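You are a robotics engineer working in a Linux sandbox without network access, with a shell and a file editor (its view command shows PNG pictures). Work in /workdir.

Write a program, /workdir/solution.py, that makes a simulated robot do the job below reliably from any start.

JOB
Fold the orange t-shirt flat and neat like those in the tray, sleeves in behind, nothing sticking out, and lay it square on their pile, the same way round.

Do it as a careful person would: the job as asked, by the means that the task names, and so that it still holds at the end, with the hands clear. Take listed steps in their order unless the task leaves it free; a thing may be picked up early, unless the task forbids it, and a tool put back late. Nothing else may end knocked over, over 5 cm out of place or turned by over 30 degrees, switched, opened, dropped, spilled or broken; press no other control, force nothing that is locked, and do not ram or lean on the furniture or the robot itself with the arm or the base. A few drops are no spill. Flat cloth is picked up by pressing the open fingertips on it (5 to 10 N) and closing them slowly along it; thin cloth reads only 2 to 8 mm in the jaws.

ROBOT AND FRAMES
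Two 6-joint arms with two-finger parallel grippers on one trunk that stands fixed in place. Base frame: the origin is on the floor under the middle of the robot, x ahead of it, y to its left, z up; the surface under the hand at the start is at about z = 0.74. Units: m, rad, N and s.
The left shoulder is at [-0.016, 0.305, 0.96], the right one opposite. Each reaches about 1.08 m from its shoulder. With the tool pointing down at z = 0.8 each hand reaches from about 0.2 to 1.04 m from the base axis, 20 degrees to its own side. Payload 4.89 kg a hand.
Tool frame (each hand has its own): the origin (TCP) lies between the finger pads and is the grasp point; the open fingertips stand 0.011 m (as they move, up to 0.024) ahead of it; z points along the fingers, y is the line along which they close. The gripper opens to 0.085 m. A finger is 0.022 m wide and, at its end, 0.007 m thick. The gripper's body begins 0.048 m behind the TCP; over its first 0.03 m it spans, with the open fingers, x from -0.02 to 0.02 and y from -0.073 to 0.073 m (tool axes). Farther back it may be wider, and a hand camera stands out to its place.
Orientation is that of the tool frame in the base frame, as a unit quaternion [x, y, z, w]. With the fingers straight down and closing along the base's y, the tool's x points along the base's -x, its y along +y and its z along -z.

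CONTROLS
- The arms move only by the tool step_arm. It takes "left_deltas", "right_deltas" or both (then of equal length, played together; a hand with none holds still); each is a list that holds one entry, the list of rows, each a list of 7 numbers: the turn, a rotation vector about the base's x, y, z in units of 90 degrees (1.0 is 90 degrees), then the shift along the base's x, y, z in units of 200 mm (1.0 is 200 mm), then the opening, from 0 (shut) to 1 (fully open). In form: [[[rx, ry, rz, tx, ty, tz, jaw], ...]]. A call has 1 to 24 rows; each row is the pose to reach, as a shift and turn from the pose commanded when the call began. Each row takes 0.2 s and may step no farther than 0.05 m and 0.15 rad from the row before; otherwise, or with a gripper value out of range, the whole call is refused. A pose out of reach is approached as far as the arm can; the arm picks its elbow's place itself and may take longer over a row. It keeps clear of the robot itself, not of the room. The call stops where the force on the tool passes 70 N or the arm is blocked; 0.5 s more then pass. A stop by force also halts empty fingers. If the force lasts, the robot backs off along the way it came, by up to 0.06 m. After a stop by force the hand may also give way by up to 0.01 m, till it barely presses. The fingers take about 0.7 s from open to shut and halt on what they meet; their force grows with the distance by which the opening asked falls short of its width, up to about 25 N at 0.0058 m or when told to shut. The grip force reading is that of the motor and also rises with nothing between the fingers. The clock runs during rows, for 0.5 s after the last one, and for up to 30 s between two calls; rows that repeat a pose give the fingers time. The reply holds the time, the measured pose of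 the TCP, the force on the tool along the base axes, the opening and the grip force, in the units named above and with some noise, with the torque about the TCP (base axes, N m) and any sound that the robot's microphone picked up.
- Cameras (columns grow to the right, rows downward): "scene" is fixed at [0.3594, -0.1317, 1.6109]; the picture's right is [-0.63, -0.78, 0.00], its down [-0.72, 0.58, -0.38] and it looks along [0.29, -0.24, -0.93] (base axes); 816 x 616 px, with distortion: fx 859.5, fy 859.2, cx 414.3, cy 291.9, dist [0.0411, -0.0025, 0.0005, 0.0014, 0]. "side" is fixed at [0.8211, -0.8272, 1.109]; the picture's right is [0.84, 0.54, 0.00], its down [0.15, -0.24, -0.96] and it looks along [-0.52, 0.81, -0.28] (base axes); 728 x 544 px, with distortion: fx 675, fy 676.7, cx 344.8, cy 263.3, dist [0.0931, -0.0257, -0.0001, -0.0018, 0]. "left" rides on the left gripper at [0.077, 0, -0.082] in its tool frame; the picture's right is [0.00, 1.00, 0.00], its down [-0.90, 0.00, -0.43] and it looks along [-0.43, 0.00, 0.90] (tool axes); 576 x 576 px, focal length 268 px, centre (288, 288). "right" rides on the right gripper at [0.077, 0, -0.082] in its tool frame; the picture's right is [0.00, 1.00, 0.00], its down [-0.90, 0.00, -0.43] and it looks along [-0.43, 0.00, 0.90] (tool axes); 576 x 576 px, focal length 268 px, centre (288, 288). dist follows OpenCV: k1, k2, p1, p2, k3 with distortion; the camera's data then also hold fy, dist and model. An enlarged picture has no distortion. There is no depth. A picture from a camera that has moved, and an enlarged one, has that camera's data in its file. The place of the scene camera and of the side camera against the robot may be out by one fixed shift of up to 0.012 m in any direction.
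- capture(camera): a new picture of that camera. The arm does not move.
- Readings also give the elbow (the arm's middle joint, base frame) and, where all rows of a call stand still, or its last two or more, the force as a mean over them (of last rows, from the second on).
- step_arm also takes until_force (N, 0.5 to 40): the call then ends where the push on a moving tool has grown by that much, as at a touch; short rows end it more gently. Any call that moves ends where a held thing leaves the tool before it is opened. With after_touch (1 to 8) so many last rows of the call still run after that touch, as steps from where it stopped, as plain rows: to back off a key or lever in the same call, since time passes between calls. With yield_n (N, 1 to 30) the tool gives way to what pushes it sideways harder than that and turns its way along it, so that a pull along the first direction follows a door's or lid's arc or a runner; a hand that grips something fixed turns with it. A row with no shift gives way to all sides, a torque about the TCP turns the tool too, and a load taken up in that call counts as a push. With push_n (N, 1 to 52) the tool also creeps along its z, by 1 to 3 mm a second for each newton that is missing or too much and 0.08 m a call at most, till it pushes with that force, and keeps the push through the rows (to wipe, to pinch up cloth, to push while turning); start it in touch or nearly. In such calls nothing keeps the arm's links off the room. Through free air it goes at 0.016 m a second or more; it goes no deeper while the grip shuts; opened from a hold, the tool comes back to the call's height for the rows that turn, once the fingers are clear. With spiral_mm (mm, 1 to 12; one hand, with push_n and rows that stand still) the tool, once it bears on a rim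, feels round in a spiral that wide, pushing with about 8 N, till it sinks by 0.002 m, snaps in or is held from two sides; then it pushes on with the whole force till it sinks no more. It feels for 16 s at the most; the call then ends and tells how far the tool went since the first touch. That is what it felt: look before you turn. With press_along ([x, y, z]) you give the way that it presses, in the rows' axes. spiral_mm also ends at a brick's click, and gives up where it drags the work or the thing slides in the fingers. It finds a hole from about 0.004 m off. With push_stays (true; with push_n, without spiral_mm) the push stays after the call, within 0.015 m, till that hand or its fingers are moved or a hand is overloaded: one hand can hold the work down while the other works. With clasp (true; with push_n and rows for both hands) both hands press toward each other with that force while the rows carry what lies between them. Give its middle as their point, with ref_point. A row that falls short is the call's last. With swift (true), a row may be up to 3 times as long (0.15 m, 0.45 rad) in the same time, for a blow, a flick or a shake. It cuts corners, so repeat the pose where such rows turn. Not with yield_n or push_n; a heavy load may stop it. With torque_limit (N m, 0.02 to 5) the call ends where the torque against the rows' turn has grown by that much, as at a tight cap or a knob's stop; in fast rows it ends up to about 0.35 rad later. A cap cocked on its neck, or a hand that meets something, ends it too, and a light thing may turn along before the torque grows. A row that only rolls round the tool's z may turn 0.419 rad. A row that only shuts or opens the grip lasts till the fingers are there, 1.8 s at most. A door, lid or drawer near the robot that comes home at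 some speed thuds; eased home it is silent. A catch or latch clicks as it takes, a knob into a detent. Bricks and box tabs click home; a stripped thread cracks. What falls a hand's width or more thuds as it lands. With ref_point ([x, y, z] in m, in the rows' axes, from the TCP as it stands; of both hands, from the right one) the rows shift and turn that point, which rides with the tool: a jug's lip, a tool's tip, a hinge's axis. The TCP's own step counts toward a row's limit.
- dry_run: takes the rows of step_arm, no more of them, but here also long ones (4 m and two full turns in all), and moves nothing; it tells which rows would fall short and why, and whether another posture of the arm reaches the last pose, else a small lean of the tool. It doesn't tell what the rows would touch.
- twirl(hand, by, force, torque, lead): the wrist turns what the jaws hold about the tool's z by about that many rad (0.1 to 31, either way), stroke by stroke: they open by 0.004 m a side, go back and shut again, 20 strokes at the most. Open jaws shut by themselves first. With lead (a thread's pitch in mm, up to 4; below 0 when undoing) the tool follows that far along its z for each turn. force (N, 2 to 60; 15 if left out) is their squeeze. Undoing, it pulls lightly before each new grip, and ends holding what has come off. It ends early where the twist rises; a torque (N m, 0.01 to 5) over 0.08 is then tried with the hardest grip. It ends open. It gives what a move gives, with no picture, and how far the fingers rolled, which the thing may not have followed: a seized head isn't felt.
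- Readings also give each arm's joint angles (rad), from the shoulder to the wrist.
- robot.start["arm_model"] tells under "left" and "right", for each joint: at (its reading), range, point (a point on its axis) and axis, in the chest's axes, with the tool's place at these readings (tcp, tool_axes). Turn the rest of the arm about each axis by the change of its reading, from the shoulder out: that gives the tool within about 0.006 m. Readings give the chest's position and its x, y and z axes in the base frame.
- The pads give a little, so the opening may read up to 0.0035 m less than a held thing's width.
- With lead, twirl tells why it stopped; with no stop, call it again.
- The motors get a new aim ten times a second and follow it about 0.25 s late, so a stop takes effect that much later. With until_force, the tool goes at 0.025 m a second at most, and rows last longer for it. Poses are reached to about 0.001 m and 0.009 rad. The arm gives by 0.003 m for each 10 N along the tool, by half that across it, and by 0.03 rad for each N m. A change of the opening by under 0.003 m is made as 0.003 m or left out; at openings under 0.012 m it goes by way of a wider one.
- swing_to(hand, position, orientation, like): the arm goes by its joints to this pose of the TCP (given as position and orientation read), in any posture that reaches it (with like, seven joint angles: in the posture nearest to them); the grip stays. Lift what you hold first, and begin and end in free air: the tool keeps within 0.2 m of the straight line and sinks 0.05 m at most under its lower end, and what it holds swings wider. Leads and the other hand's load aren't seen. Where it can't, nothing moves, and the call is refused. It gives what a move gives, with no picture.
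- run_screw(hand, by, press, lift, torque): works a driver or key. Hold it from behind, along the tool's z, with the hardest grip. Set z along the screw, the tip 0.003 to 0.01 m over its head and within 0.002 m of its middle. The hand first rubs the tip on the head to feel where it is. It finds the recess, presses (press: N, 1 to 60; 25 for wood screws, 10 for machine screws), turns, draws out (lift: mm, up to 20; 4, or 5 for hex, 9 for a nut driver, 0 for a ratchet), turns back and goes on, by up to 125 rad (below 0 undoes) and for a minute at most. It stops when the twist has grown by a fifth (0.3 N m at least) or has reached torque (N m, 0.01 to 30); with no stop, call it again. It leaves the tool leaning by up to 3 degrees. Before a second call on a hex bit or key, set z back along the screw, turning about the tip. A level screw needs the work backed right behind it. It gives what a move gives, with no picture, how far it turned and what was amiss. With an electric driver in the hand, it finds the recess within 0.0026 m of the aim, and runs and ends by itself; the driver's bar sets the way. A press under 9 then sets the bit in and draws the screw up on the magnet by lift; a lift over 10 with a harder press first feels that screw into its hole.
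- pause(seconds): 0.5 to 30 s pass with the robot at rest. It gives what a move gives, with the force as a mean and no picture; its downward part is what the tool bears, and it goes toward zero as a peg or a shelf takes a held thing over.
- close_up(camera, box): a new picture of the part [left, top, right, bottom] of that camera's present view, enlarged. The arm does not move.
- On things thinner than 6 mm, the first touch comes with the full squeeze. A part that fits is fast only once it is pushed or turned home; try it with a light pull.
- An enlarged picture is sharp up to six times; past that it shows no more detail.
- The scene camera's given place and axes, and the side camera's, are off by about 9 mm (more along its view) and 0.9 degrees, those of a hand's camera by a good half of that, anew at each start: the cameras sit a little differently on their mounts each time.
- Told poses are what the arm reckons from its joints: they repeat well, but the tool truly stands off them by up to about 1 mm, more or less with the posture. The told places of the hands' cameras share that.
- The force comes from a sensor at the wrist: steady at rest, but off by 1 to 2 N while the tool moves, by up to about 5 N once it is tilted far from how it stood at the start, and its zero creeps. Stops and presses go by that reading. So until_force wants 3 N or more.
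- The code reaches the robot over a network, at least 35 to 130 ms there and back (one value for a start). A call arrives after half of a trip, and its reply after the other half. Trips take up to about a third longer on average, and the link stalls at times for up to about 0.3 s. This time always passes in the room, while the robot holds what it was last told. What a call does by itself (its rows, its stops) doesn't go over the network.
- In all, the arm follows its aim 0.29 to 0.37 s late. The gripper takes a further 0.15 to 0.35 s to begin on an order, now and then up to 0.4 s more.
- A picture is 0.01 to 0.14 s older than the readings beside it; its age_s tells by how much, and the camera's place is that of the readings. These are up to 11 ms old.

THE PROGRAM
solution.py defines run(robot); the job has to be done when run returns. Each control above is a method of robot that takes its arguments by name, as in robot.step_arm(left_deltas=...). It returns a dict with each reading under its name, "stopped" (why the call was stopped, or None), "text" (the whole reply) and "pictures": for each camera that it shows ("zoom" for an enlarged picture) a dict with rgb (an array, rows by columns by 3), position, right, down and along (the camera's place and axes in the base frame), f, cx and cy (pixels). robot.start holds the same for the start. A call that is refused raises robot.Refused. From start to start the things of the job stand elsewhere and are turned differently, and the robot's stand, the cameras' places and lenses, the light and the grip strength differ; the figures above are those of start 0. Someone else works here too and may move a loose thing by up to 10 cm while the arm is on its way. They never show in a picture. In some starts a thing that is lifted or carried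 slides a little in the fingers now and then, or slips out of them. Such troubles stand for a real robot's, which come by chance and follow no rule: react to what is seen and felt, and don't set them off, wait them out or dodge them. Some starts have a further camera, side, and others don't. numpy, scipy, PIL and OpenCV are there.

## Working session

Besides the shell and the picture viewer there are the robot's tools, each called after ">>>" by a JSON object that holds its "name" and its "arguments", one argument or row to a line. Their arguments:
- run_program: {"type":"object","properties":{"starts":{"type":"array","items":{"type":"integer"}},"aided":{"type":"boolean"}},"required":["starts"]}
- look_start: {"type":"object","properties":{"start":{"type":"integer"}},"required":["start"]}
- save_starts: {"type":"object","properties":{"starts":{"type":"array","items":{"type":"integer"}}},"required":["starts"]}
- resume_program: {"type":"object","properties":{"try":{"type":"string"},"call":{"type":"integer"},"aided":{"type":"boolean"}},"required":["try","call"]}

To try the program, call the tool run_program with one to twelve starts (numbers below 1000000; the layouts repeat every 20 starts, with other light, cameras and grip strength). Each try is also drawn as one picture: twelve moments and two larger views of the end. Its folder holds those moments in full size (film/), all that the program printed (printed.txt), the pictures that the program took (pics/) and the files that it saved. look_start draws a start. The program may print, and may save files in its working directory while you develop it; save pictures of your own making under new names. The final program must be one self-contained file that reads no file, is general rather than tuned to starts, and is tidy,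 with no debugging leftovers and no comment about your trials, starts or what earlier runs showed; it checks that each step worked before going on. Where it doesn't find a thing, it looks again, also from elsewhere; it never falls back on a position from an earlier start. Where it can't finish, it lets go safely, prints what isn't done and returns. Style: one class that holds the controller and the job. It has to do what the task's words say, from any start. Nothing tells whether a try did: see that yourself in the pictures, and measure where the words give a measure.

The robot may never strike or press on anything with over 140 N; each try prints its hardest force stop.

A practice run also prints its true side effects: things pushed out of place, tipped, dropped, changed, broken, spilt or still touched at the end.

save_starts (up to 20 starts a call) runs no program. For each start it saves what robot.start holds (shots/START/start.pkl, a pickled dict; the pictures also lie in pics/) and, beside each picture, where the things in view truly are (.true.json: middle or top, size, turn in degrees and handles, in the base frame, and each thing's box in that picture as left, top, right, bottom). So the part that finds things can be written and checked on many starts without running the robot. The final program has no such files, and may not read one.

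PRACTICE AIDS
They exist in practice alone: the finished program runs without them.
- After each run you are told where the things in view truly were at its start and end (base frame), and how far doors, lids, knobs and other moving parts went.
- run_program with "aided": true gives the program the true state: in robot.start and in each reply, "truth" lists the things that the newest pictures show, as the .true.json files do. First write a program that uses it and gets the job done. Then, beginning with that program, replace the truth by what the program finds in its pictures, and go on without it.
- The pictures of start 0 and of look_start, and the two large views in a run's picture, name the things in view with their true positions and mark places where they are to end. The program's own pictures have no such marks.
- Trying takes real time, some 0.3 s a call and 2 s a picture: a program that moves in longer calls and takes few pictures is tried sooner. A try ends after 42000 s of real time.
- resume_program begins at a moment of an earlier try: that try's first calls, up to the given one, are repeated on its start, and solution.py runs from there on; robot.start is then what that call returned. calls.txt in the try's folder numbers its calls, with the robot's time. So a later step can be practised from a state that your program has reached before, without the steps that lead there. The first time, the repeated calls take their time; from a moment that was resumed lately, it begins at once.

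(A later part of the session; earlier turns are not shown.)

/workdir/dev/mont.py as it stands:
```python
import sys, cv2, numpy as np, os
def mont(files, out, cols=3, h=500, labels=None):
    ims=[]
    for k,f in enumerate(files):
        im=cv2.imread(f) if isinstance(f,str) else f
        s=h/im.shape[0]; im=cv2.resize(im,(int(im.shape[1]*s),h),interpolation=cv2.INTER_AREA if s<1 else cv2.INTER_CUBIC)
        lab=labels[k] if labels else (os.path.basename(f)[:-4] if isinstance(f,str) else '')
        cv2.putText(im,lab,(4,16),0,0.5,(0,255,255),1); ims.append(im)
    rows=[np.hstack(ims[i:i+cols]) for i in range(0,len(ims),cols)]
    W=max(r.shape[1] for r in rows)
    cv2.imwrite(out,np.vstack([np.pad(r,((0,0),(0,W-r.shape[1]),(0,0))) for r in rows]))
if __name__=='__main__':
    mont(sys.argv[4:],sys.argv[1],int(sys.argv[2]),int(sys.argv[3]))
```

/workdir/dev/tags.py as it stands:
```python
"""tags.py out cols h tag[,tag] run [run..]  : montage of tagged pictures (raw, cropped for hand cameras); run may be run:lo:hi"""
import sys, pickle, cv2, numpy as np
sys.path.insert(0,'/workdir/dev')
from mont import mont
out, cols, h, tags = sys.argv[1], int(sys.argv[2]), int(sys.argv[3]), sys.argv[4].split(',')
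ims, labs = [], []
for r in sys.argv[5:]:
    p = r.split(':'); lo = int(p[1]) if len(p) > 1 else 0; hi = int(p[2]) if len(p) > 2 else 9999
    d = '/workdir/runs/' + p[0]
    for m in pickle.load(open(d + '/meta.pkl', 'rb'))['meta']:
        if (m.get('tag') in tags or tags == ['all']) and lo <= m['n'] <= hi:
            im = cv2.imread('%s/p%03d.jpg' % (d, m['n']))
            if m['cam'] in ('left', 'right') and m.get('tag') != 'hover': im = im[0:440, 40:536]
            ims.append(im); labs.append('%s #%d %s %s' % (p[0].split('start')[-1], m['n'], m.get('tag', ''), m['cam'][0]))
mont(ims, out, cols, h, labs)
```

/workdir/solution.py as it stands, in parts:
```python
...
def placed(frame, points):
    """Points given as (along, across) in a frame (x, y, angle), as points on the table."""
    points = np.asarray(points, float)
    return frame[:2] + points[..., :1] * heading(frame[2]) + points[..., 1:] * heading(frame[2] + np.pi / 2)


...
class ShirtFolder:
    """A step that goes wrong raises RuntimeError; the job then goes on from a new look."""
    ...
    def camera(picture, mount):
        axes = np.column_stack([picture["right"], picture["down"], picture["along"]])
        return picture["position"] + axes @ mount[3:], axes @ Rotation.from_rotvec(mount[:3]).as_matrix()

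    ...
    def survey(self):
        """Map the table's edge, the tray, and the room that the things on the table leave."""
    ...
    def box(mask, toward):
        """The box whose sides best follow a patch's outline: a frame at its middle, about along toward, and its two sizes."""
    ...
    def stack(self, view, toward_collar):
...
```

View /workdir/view/a.png

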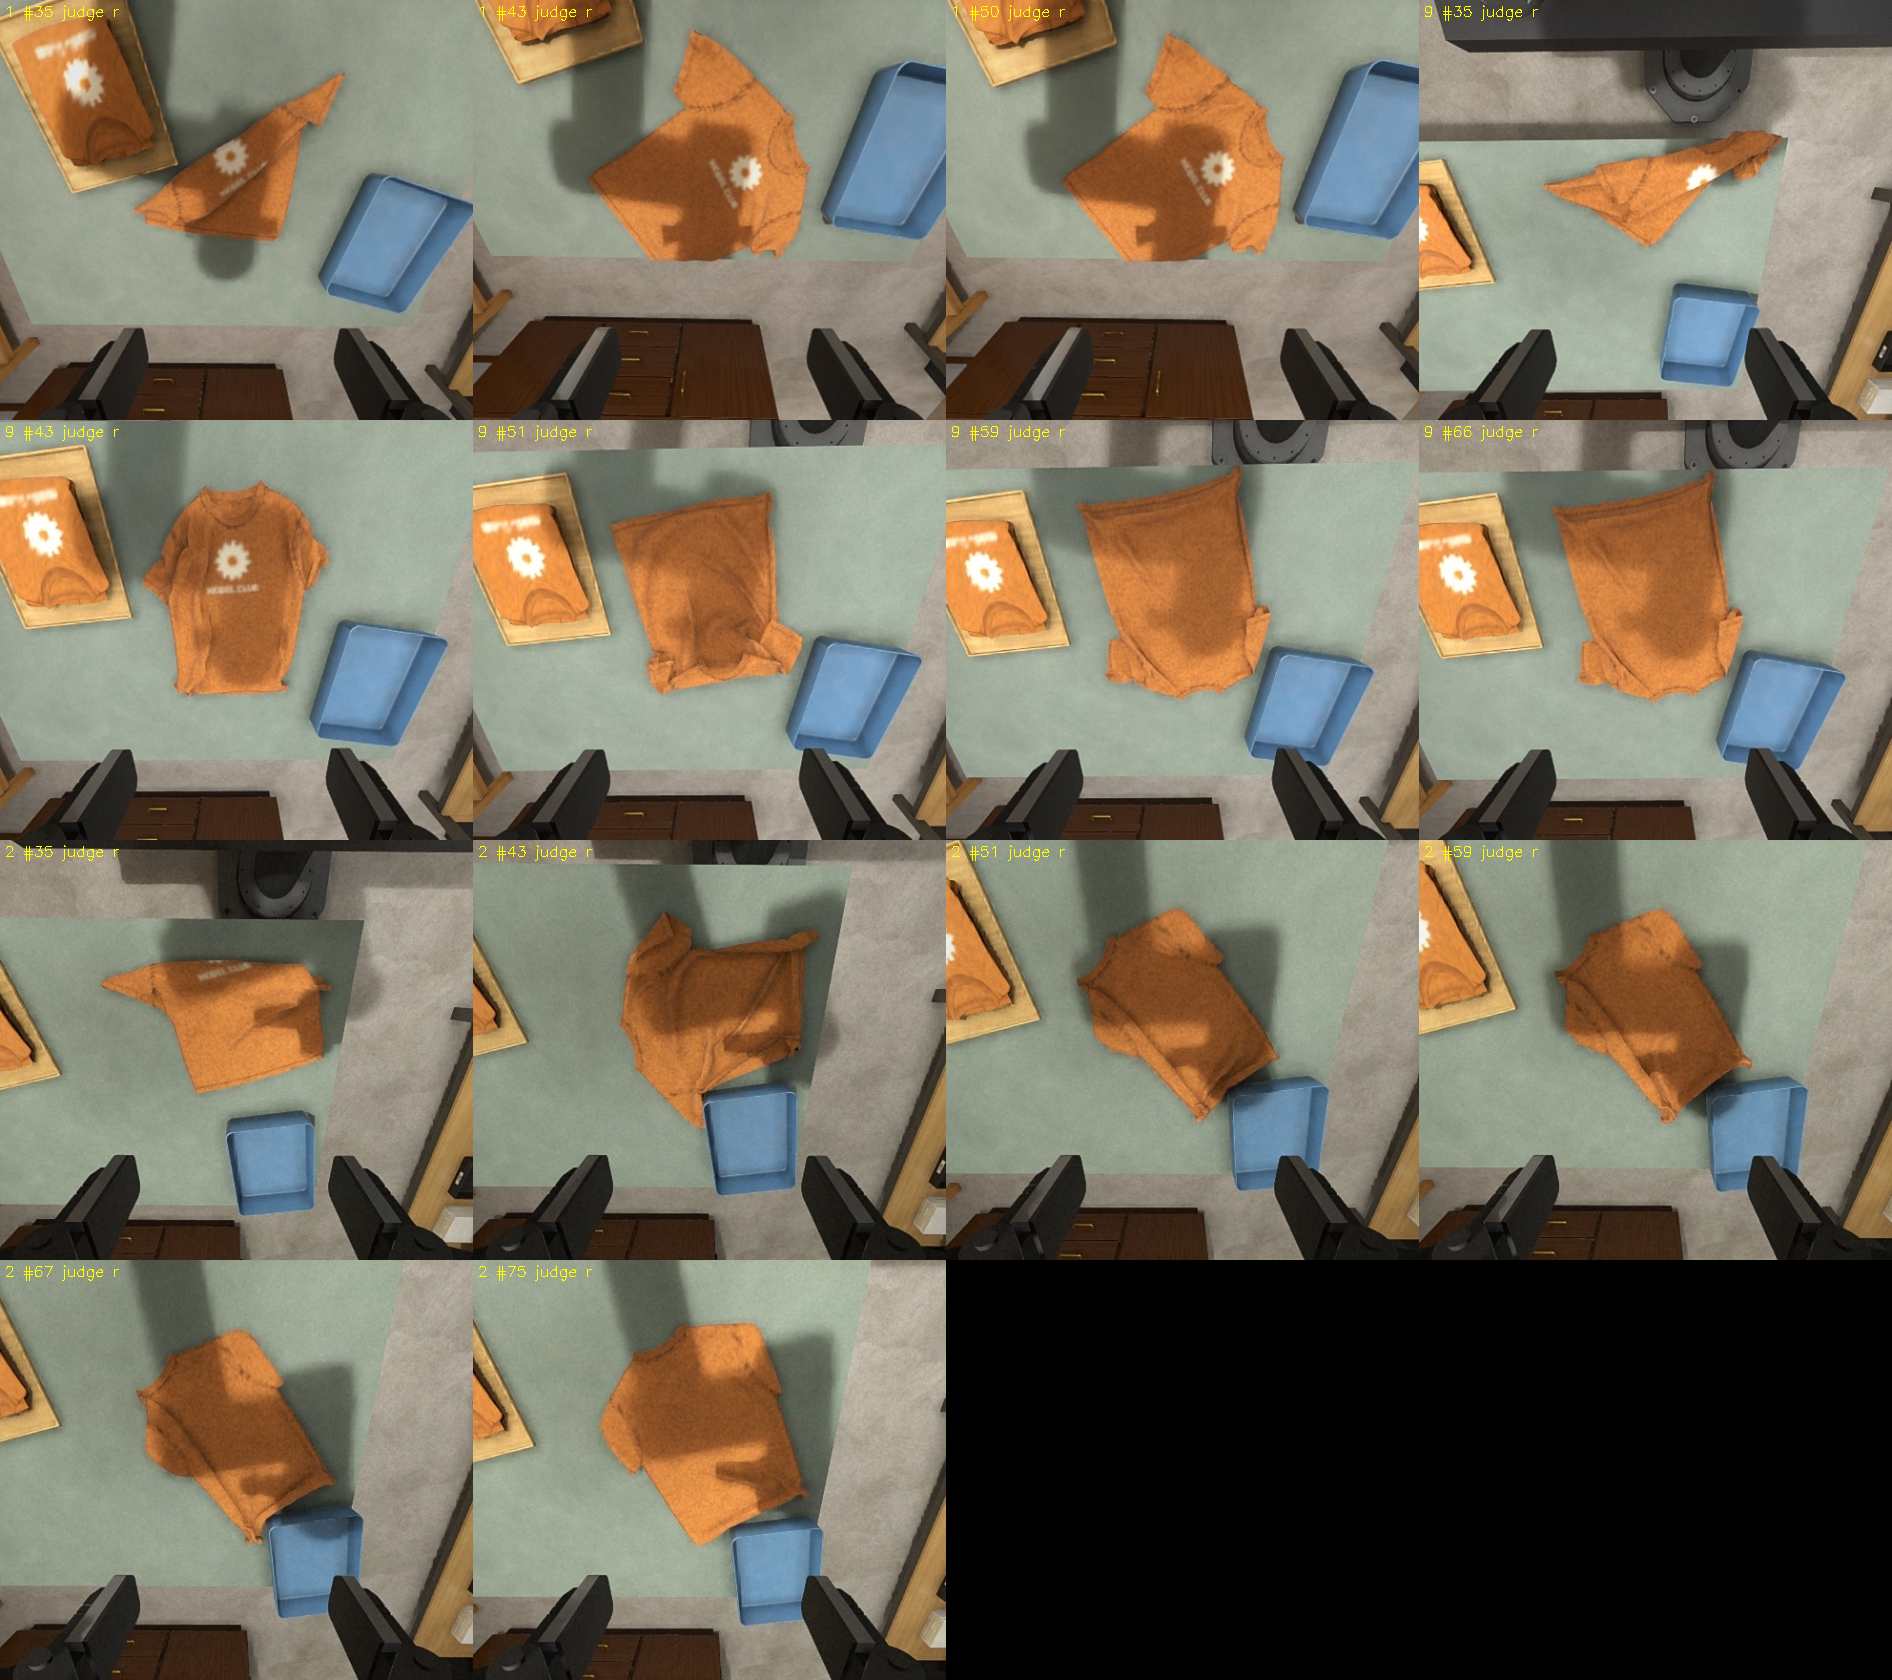

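```bash
cd /workdir; python3 dev/tags.py view/a.png 6 300 judge 009_start12:26 009_start15:26 009_start4:26 009_start5:26 009_start6:26:70; python3 dev/tags.py view/b.png 6 300 judge 009_start31:26:100 009_start8:26 009_start34:26 009_start11:26
```

```text
(no output)
```

View /workdir/view/a.png

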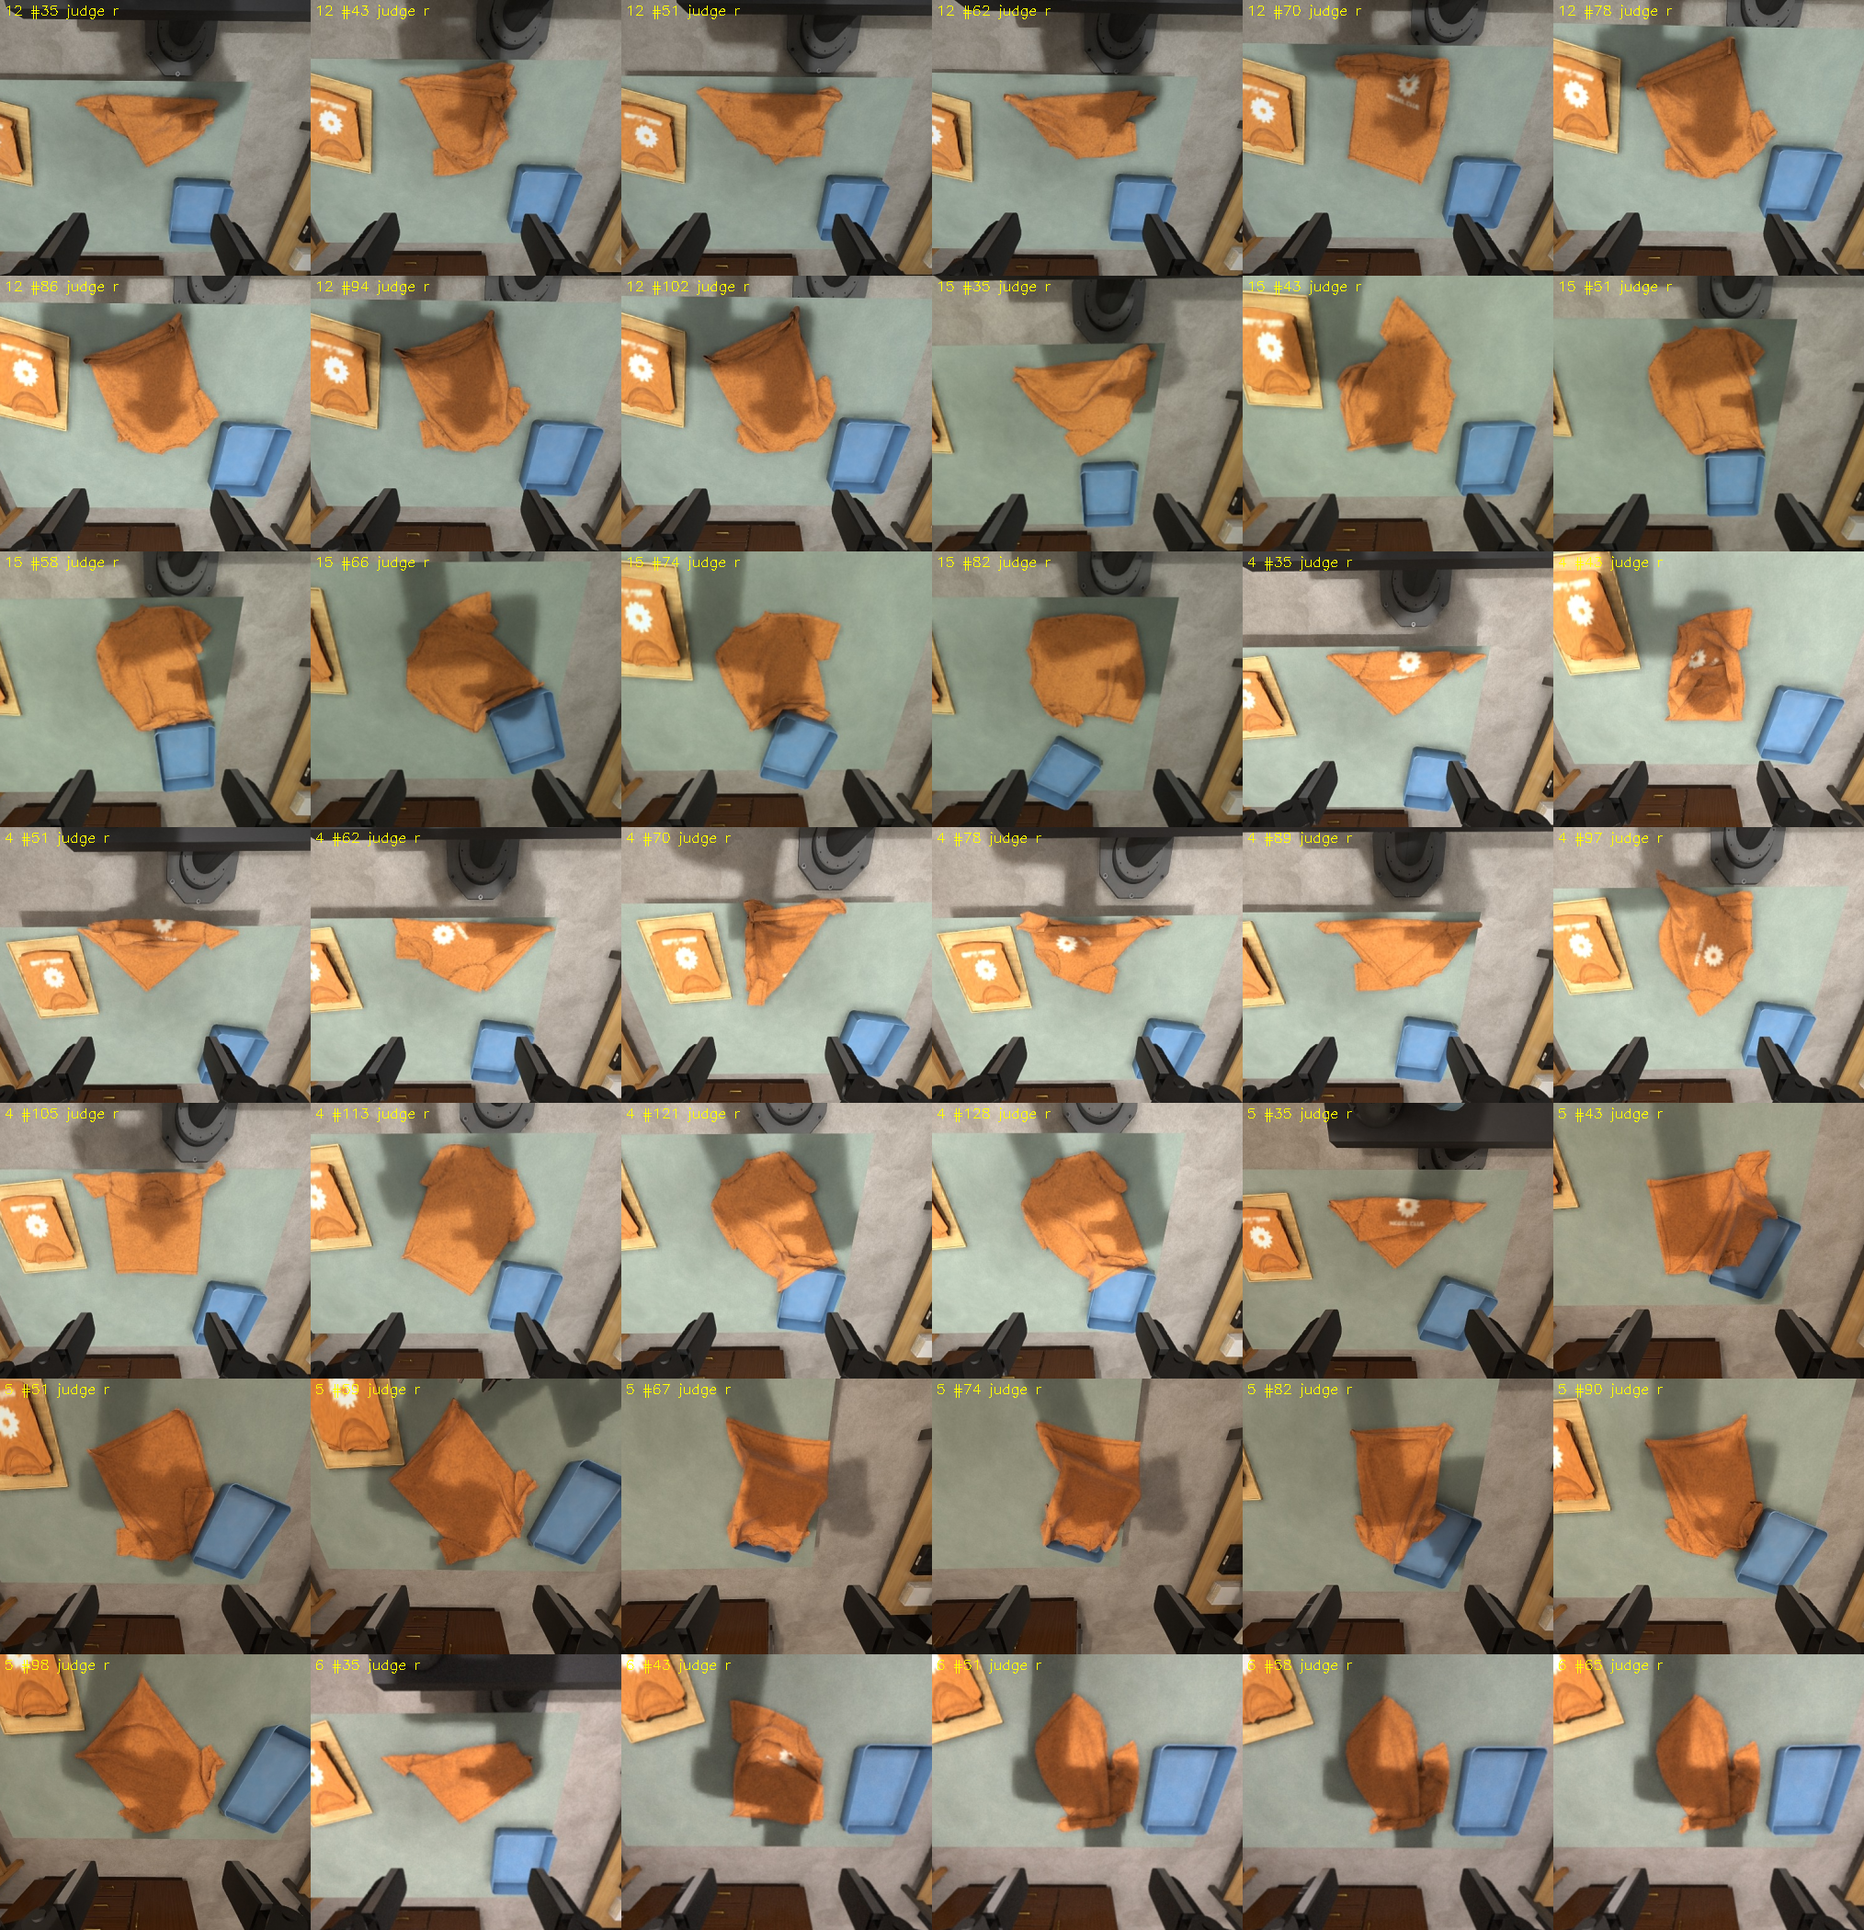

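View /workdir/view/b.png

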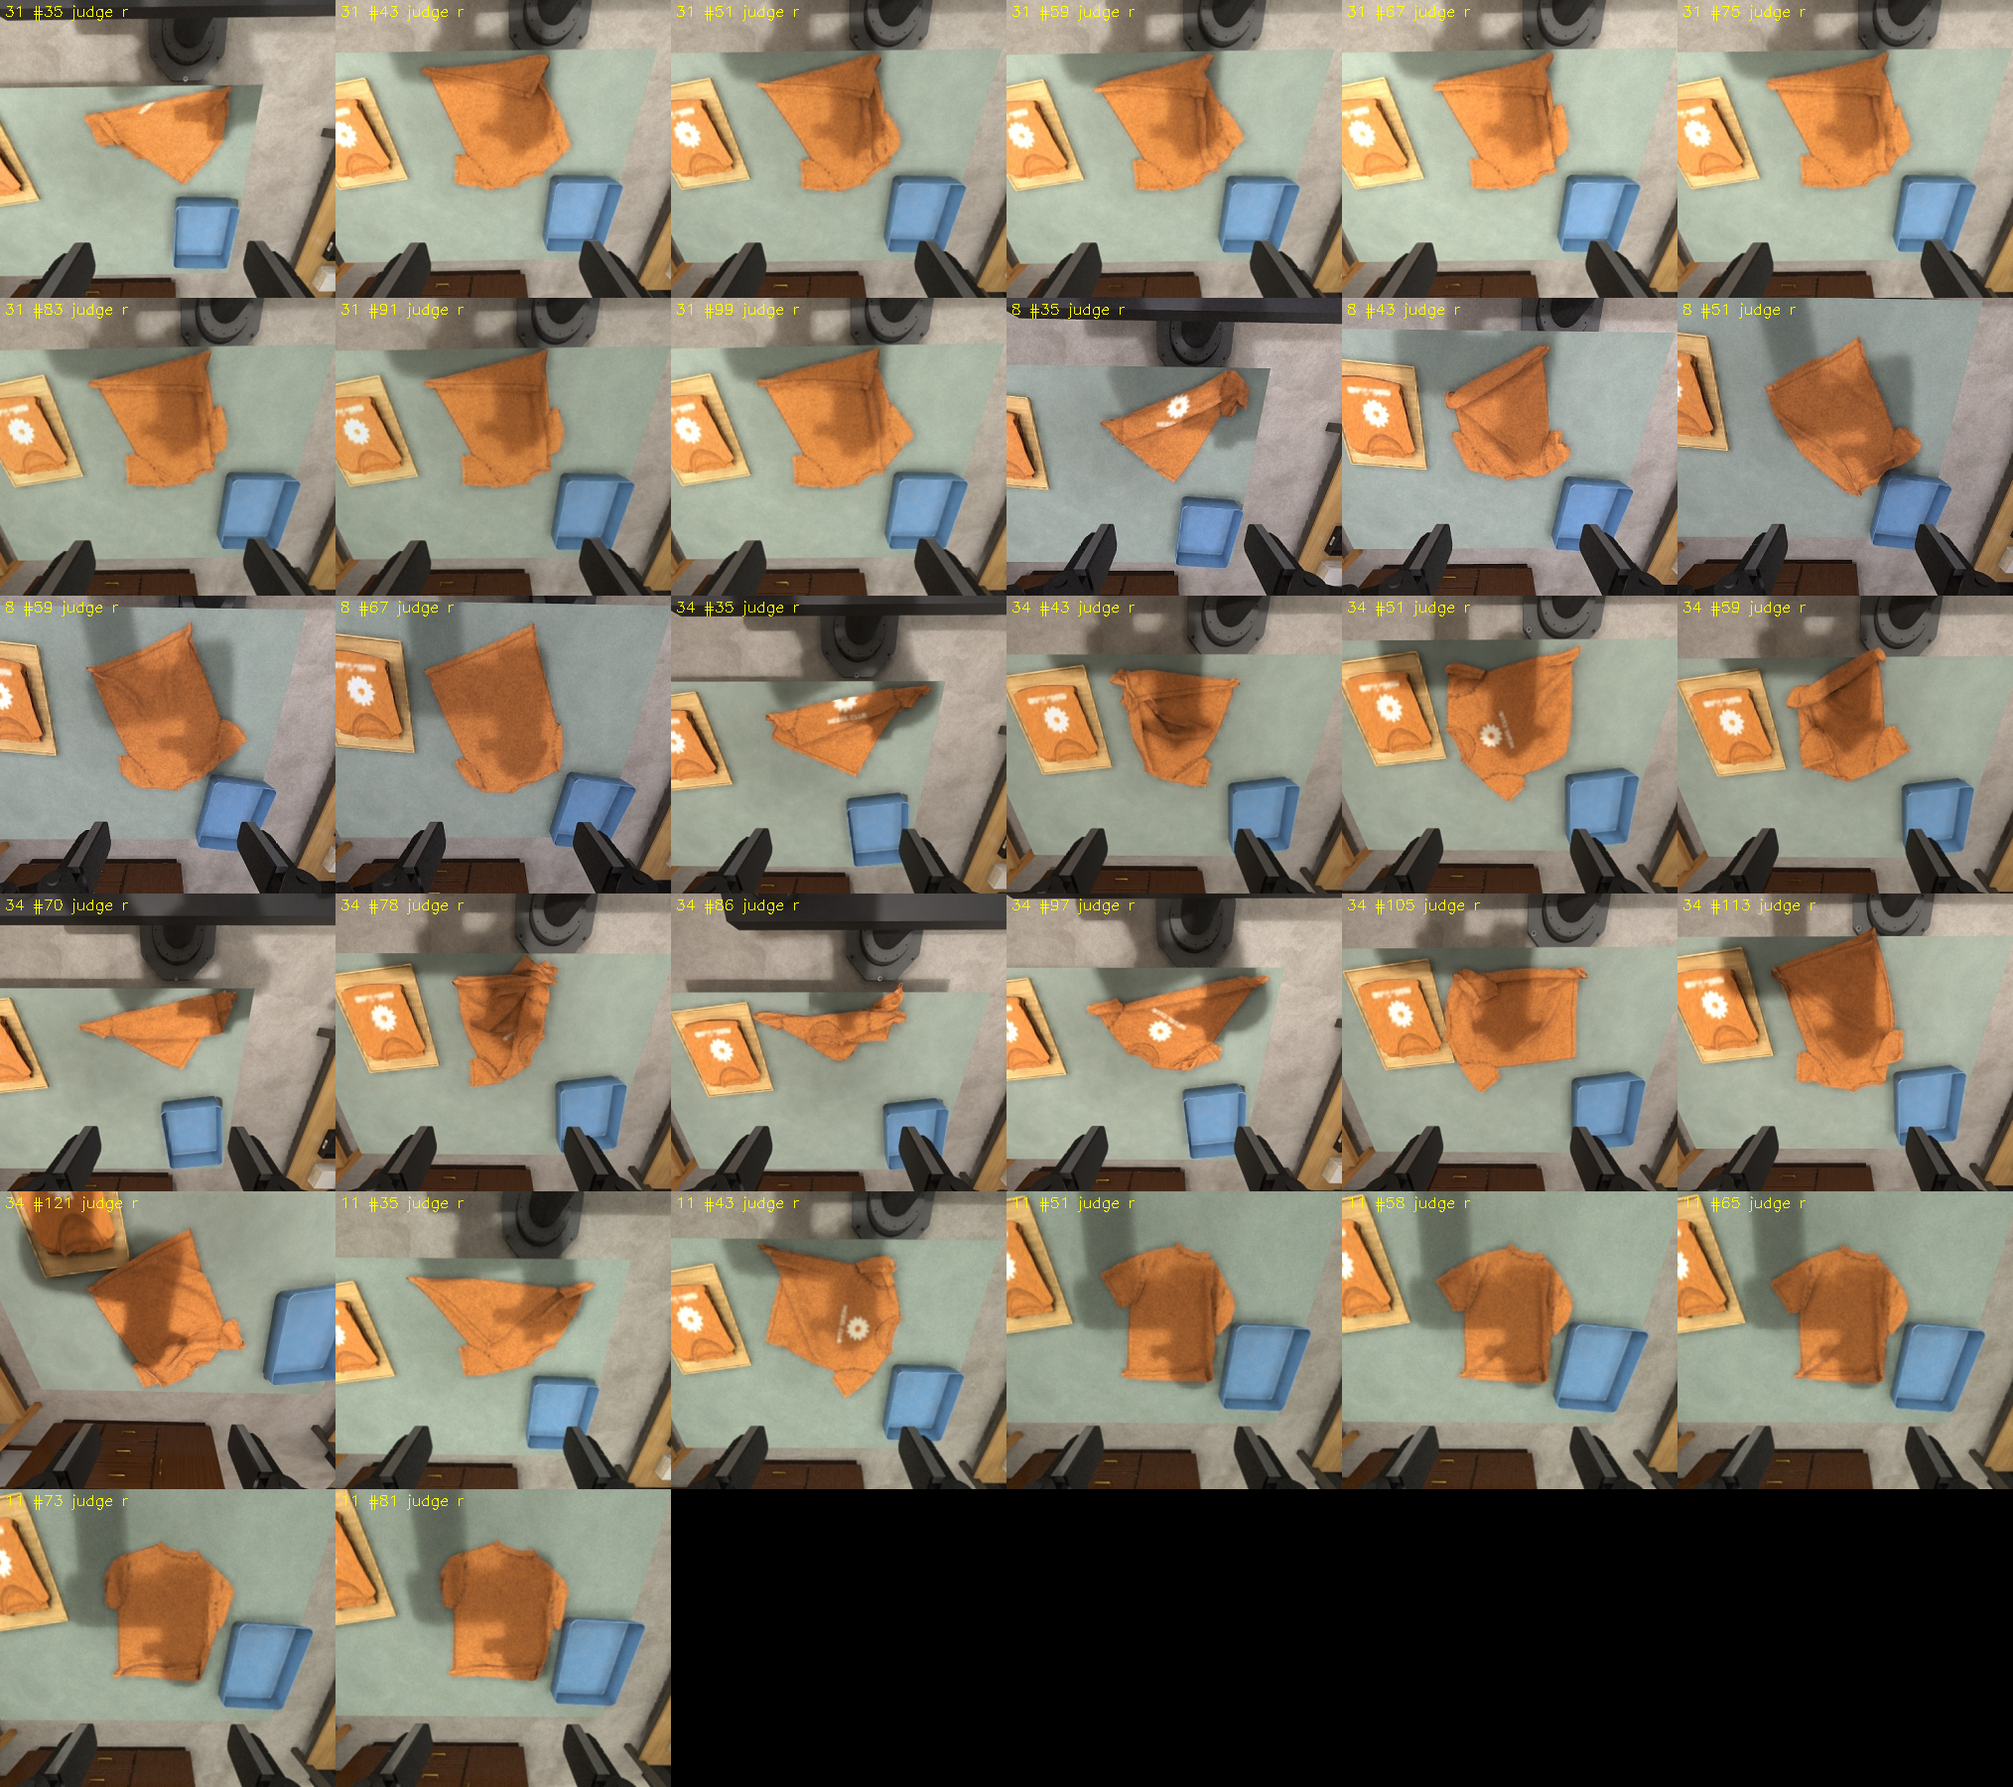

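```bash
cd /workdir; cat > dev/off.py <<'EOF'
"""offline access to a run's pictures through the solution's vision code"""
import sys, pickle, cv2, numpy as np, importlib.util
sys.path.insert(0,'/workdir/dev')
from mont import mont
def load_solution(path='/workdir/solution.py'):
    spec = importlib.util.spec_from_file_location('sol', path); m = importlib.util.module_from_spec(spec); spec.loader.exec_module(m); return m
S = load_solution()
class R: pass
def folder(run):
    d = '/workdir/runs/' + run
    pk = pickle.load(open(d + '/meta.pkl', 'rb'))
    k = int(run.split('start')[-1].split('_')[0]) % 20
    r = R(); r.start = pickle.load(open('/workdir/shots/%d/start.pkl' % k, 'rb'))
    f = S.ShirtFolder(r); f.meta = {m['n']: m for m in pk['meta']}; f.dir = d; f.tint = pk['tint']
    last = pk['meta'][-1]; f.mount, f.table = last['mount'], last['table']
    def pic(n):
        m = dict(f.meta[n]); m['rgb'] = cv2.imread('%s/p%03d.jpg' % (d, n))[..., ::-1].copy(); m['hand'] = m['cam']; return m
    f.pic = pic
    return f
def feed(f, numbers):
    it = iter(numbers); f.photo = lambda *a, **k: f.pic(next(it))
def rgb_map(f, pic, h=0.003, cell=None):
    eye, axes = f.camera(pic, f.mount * (pic['hand'] == 'right'))
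    lens = [[pic['f'], 0, pic['cx'] - 0.5], [0, pic['f'], pic['cy'] - 0.5], [0, 0, 1]]
    warp = lens @ axes.T @ [[0, -S.CELL, S.FAR - eye[0]], [-S.CELL, 0, S.LEFT - eye[1]], [0, 0, f.table + h - eye[2]]]
    return cv2.warpPerspective(pic['rgb'][..., ::-1].copy(), warp, S.MAP_SIZE, flags=cv2.INTER_CUBIC | cv2.WARP_INVERSE_MAP)
def outline(im, mask, colour):
    cs, _ = cv2.findContours(mask.astype(np.uint8), cv2.RETR_LIST, cv2.CHAIN_APPROX_NONE); cv2.drawContours(im, cs, -1, colour, 1)
def in_frame(f, pic, frame, res=0.001, box=(-0.06, 0.54, -0.33, 0.33), h=0.003):
    """picture warped into a shirt frame: collar up"""
    eye, axes = f.camera(pic, f.mount * (pic['hand'] == 'right'))
    U, V = np.meshgrid(np.arange(box[1], box[0], -res), np.arange(box[3], box[2], -res), indexing='ij')
    P = np.dstack([S.placed(frame, np.dstack([U, V])), np.full_like(U, f.table + h)])
    d = (P - eye) @ axes
    uv = (d[..., :2] / d[..., 2:] * pic['f'] + [pic['cx'] - 0.5, pic['cy'] - 0.5]).astype(np.float32)
    im = cv2.remap(pic['rgb'][..., ::-1].copy(), uv[..., 0], uv[..., 1], cv2.INTER_CUBIC)
    to = lambda p: np.round(np.stack([(box[3] - np.asarray(p)[..., 1]) / res, (box[1] - np.asarray(p)[..., 0]) / res], -1)).astype(np.int32)
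    return im, to
EOF
ls shots | tr '\n' ' '
cat > dev/t1.py <<'EOF'
from off import *
ims=[];labs=[]
for run in ('009_start15','009_start2','009_start5','009_start9','009_start1','009_start4'):
    f=folder(run); mount=f.mount
    feed(f,[1,2,3,4]); f.mount=np.zeros(6); f.survey(); f.mount=mount
    feed(f,[20,21,22,23]); f.survey()
    im=rgb_map(f,f.pic(22)); outline(im,f.edge>0,(0,255,0)); outline(im,f.room<0,(0,0,255)); ims.append(im[60:620,50:800]); labs.append(run)
mont(ims,'/workdir/view/a.png',3,460,labs)
EOF
cd dev; python3 t1.py
```

```text
0 1 10 11 12 13 14 15 16 17 18 19 2 3 4 5 6 7 8 9 
```

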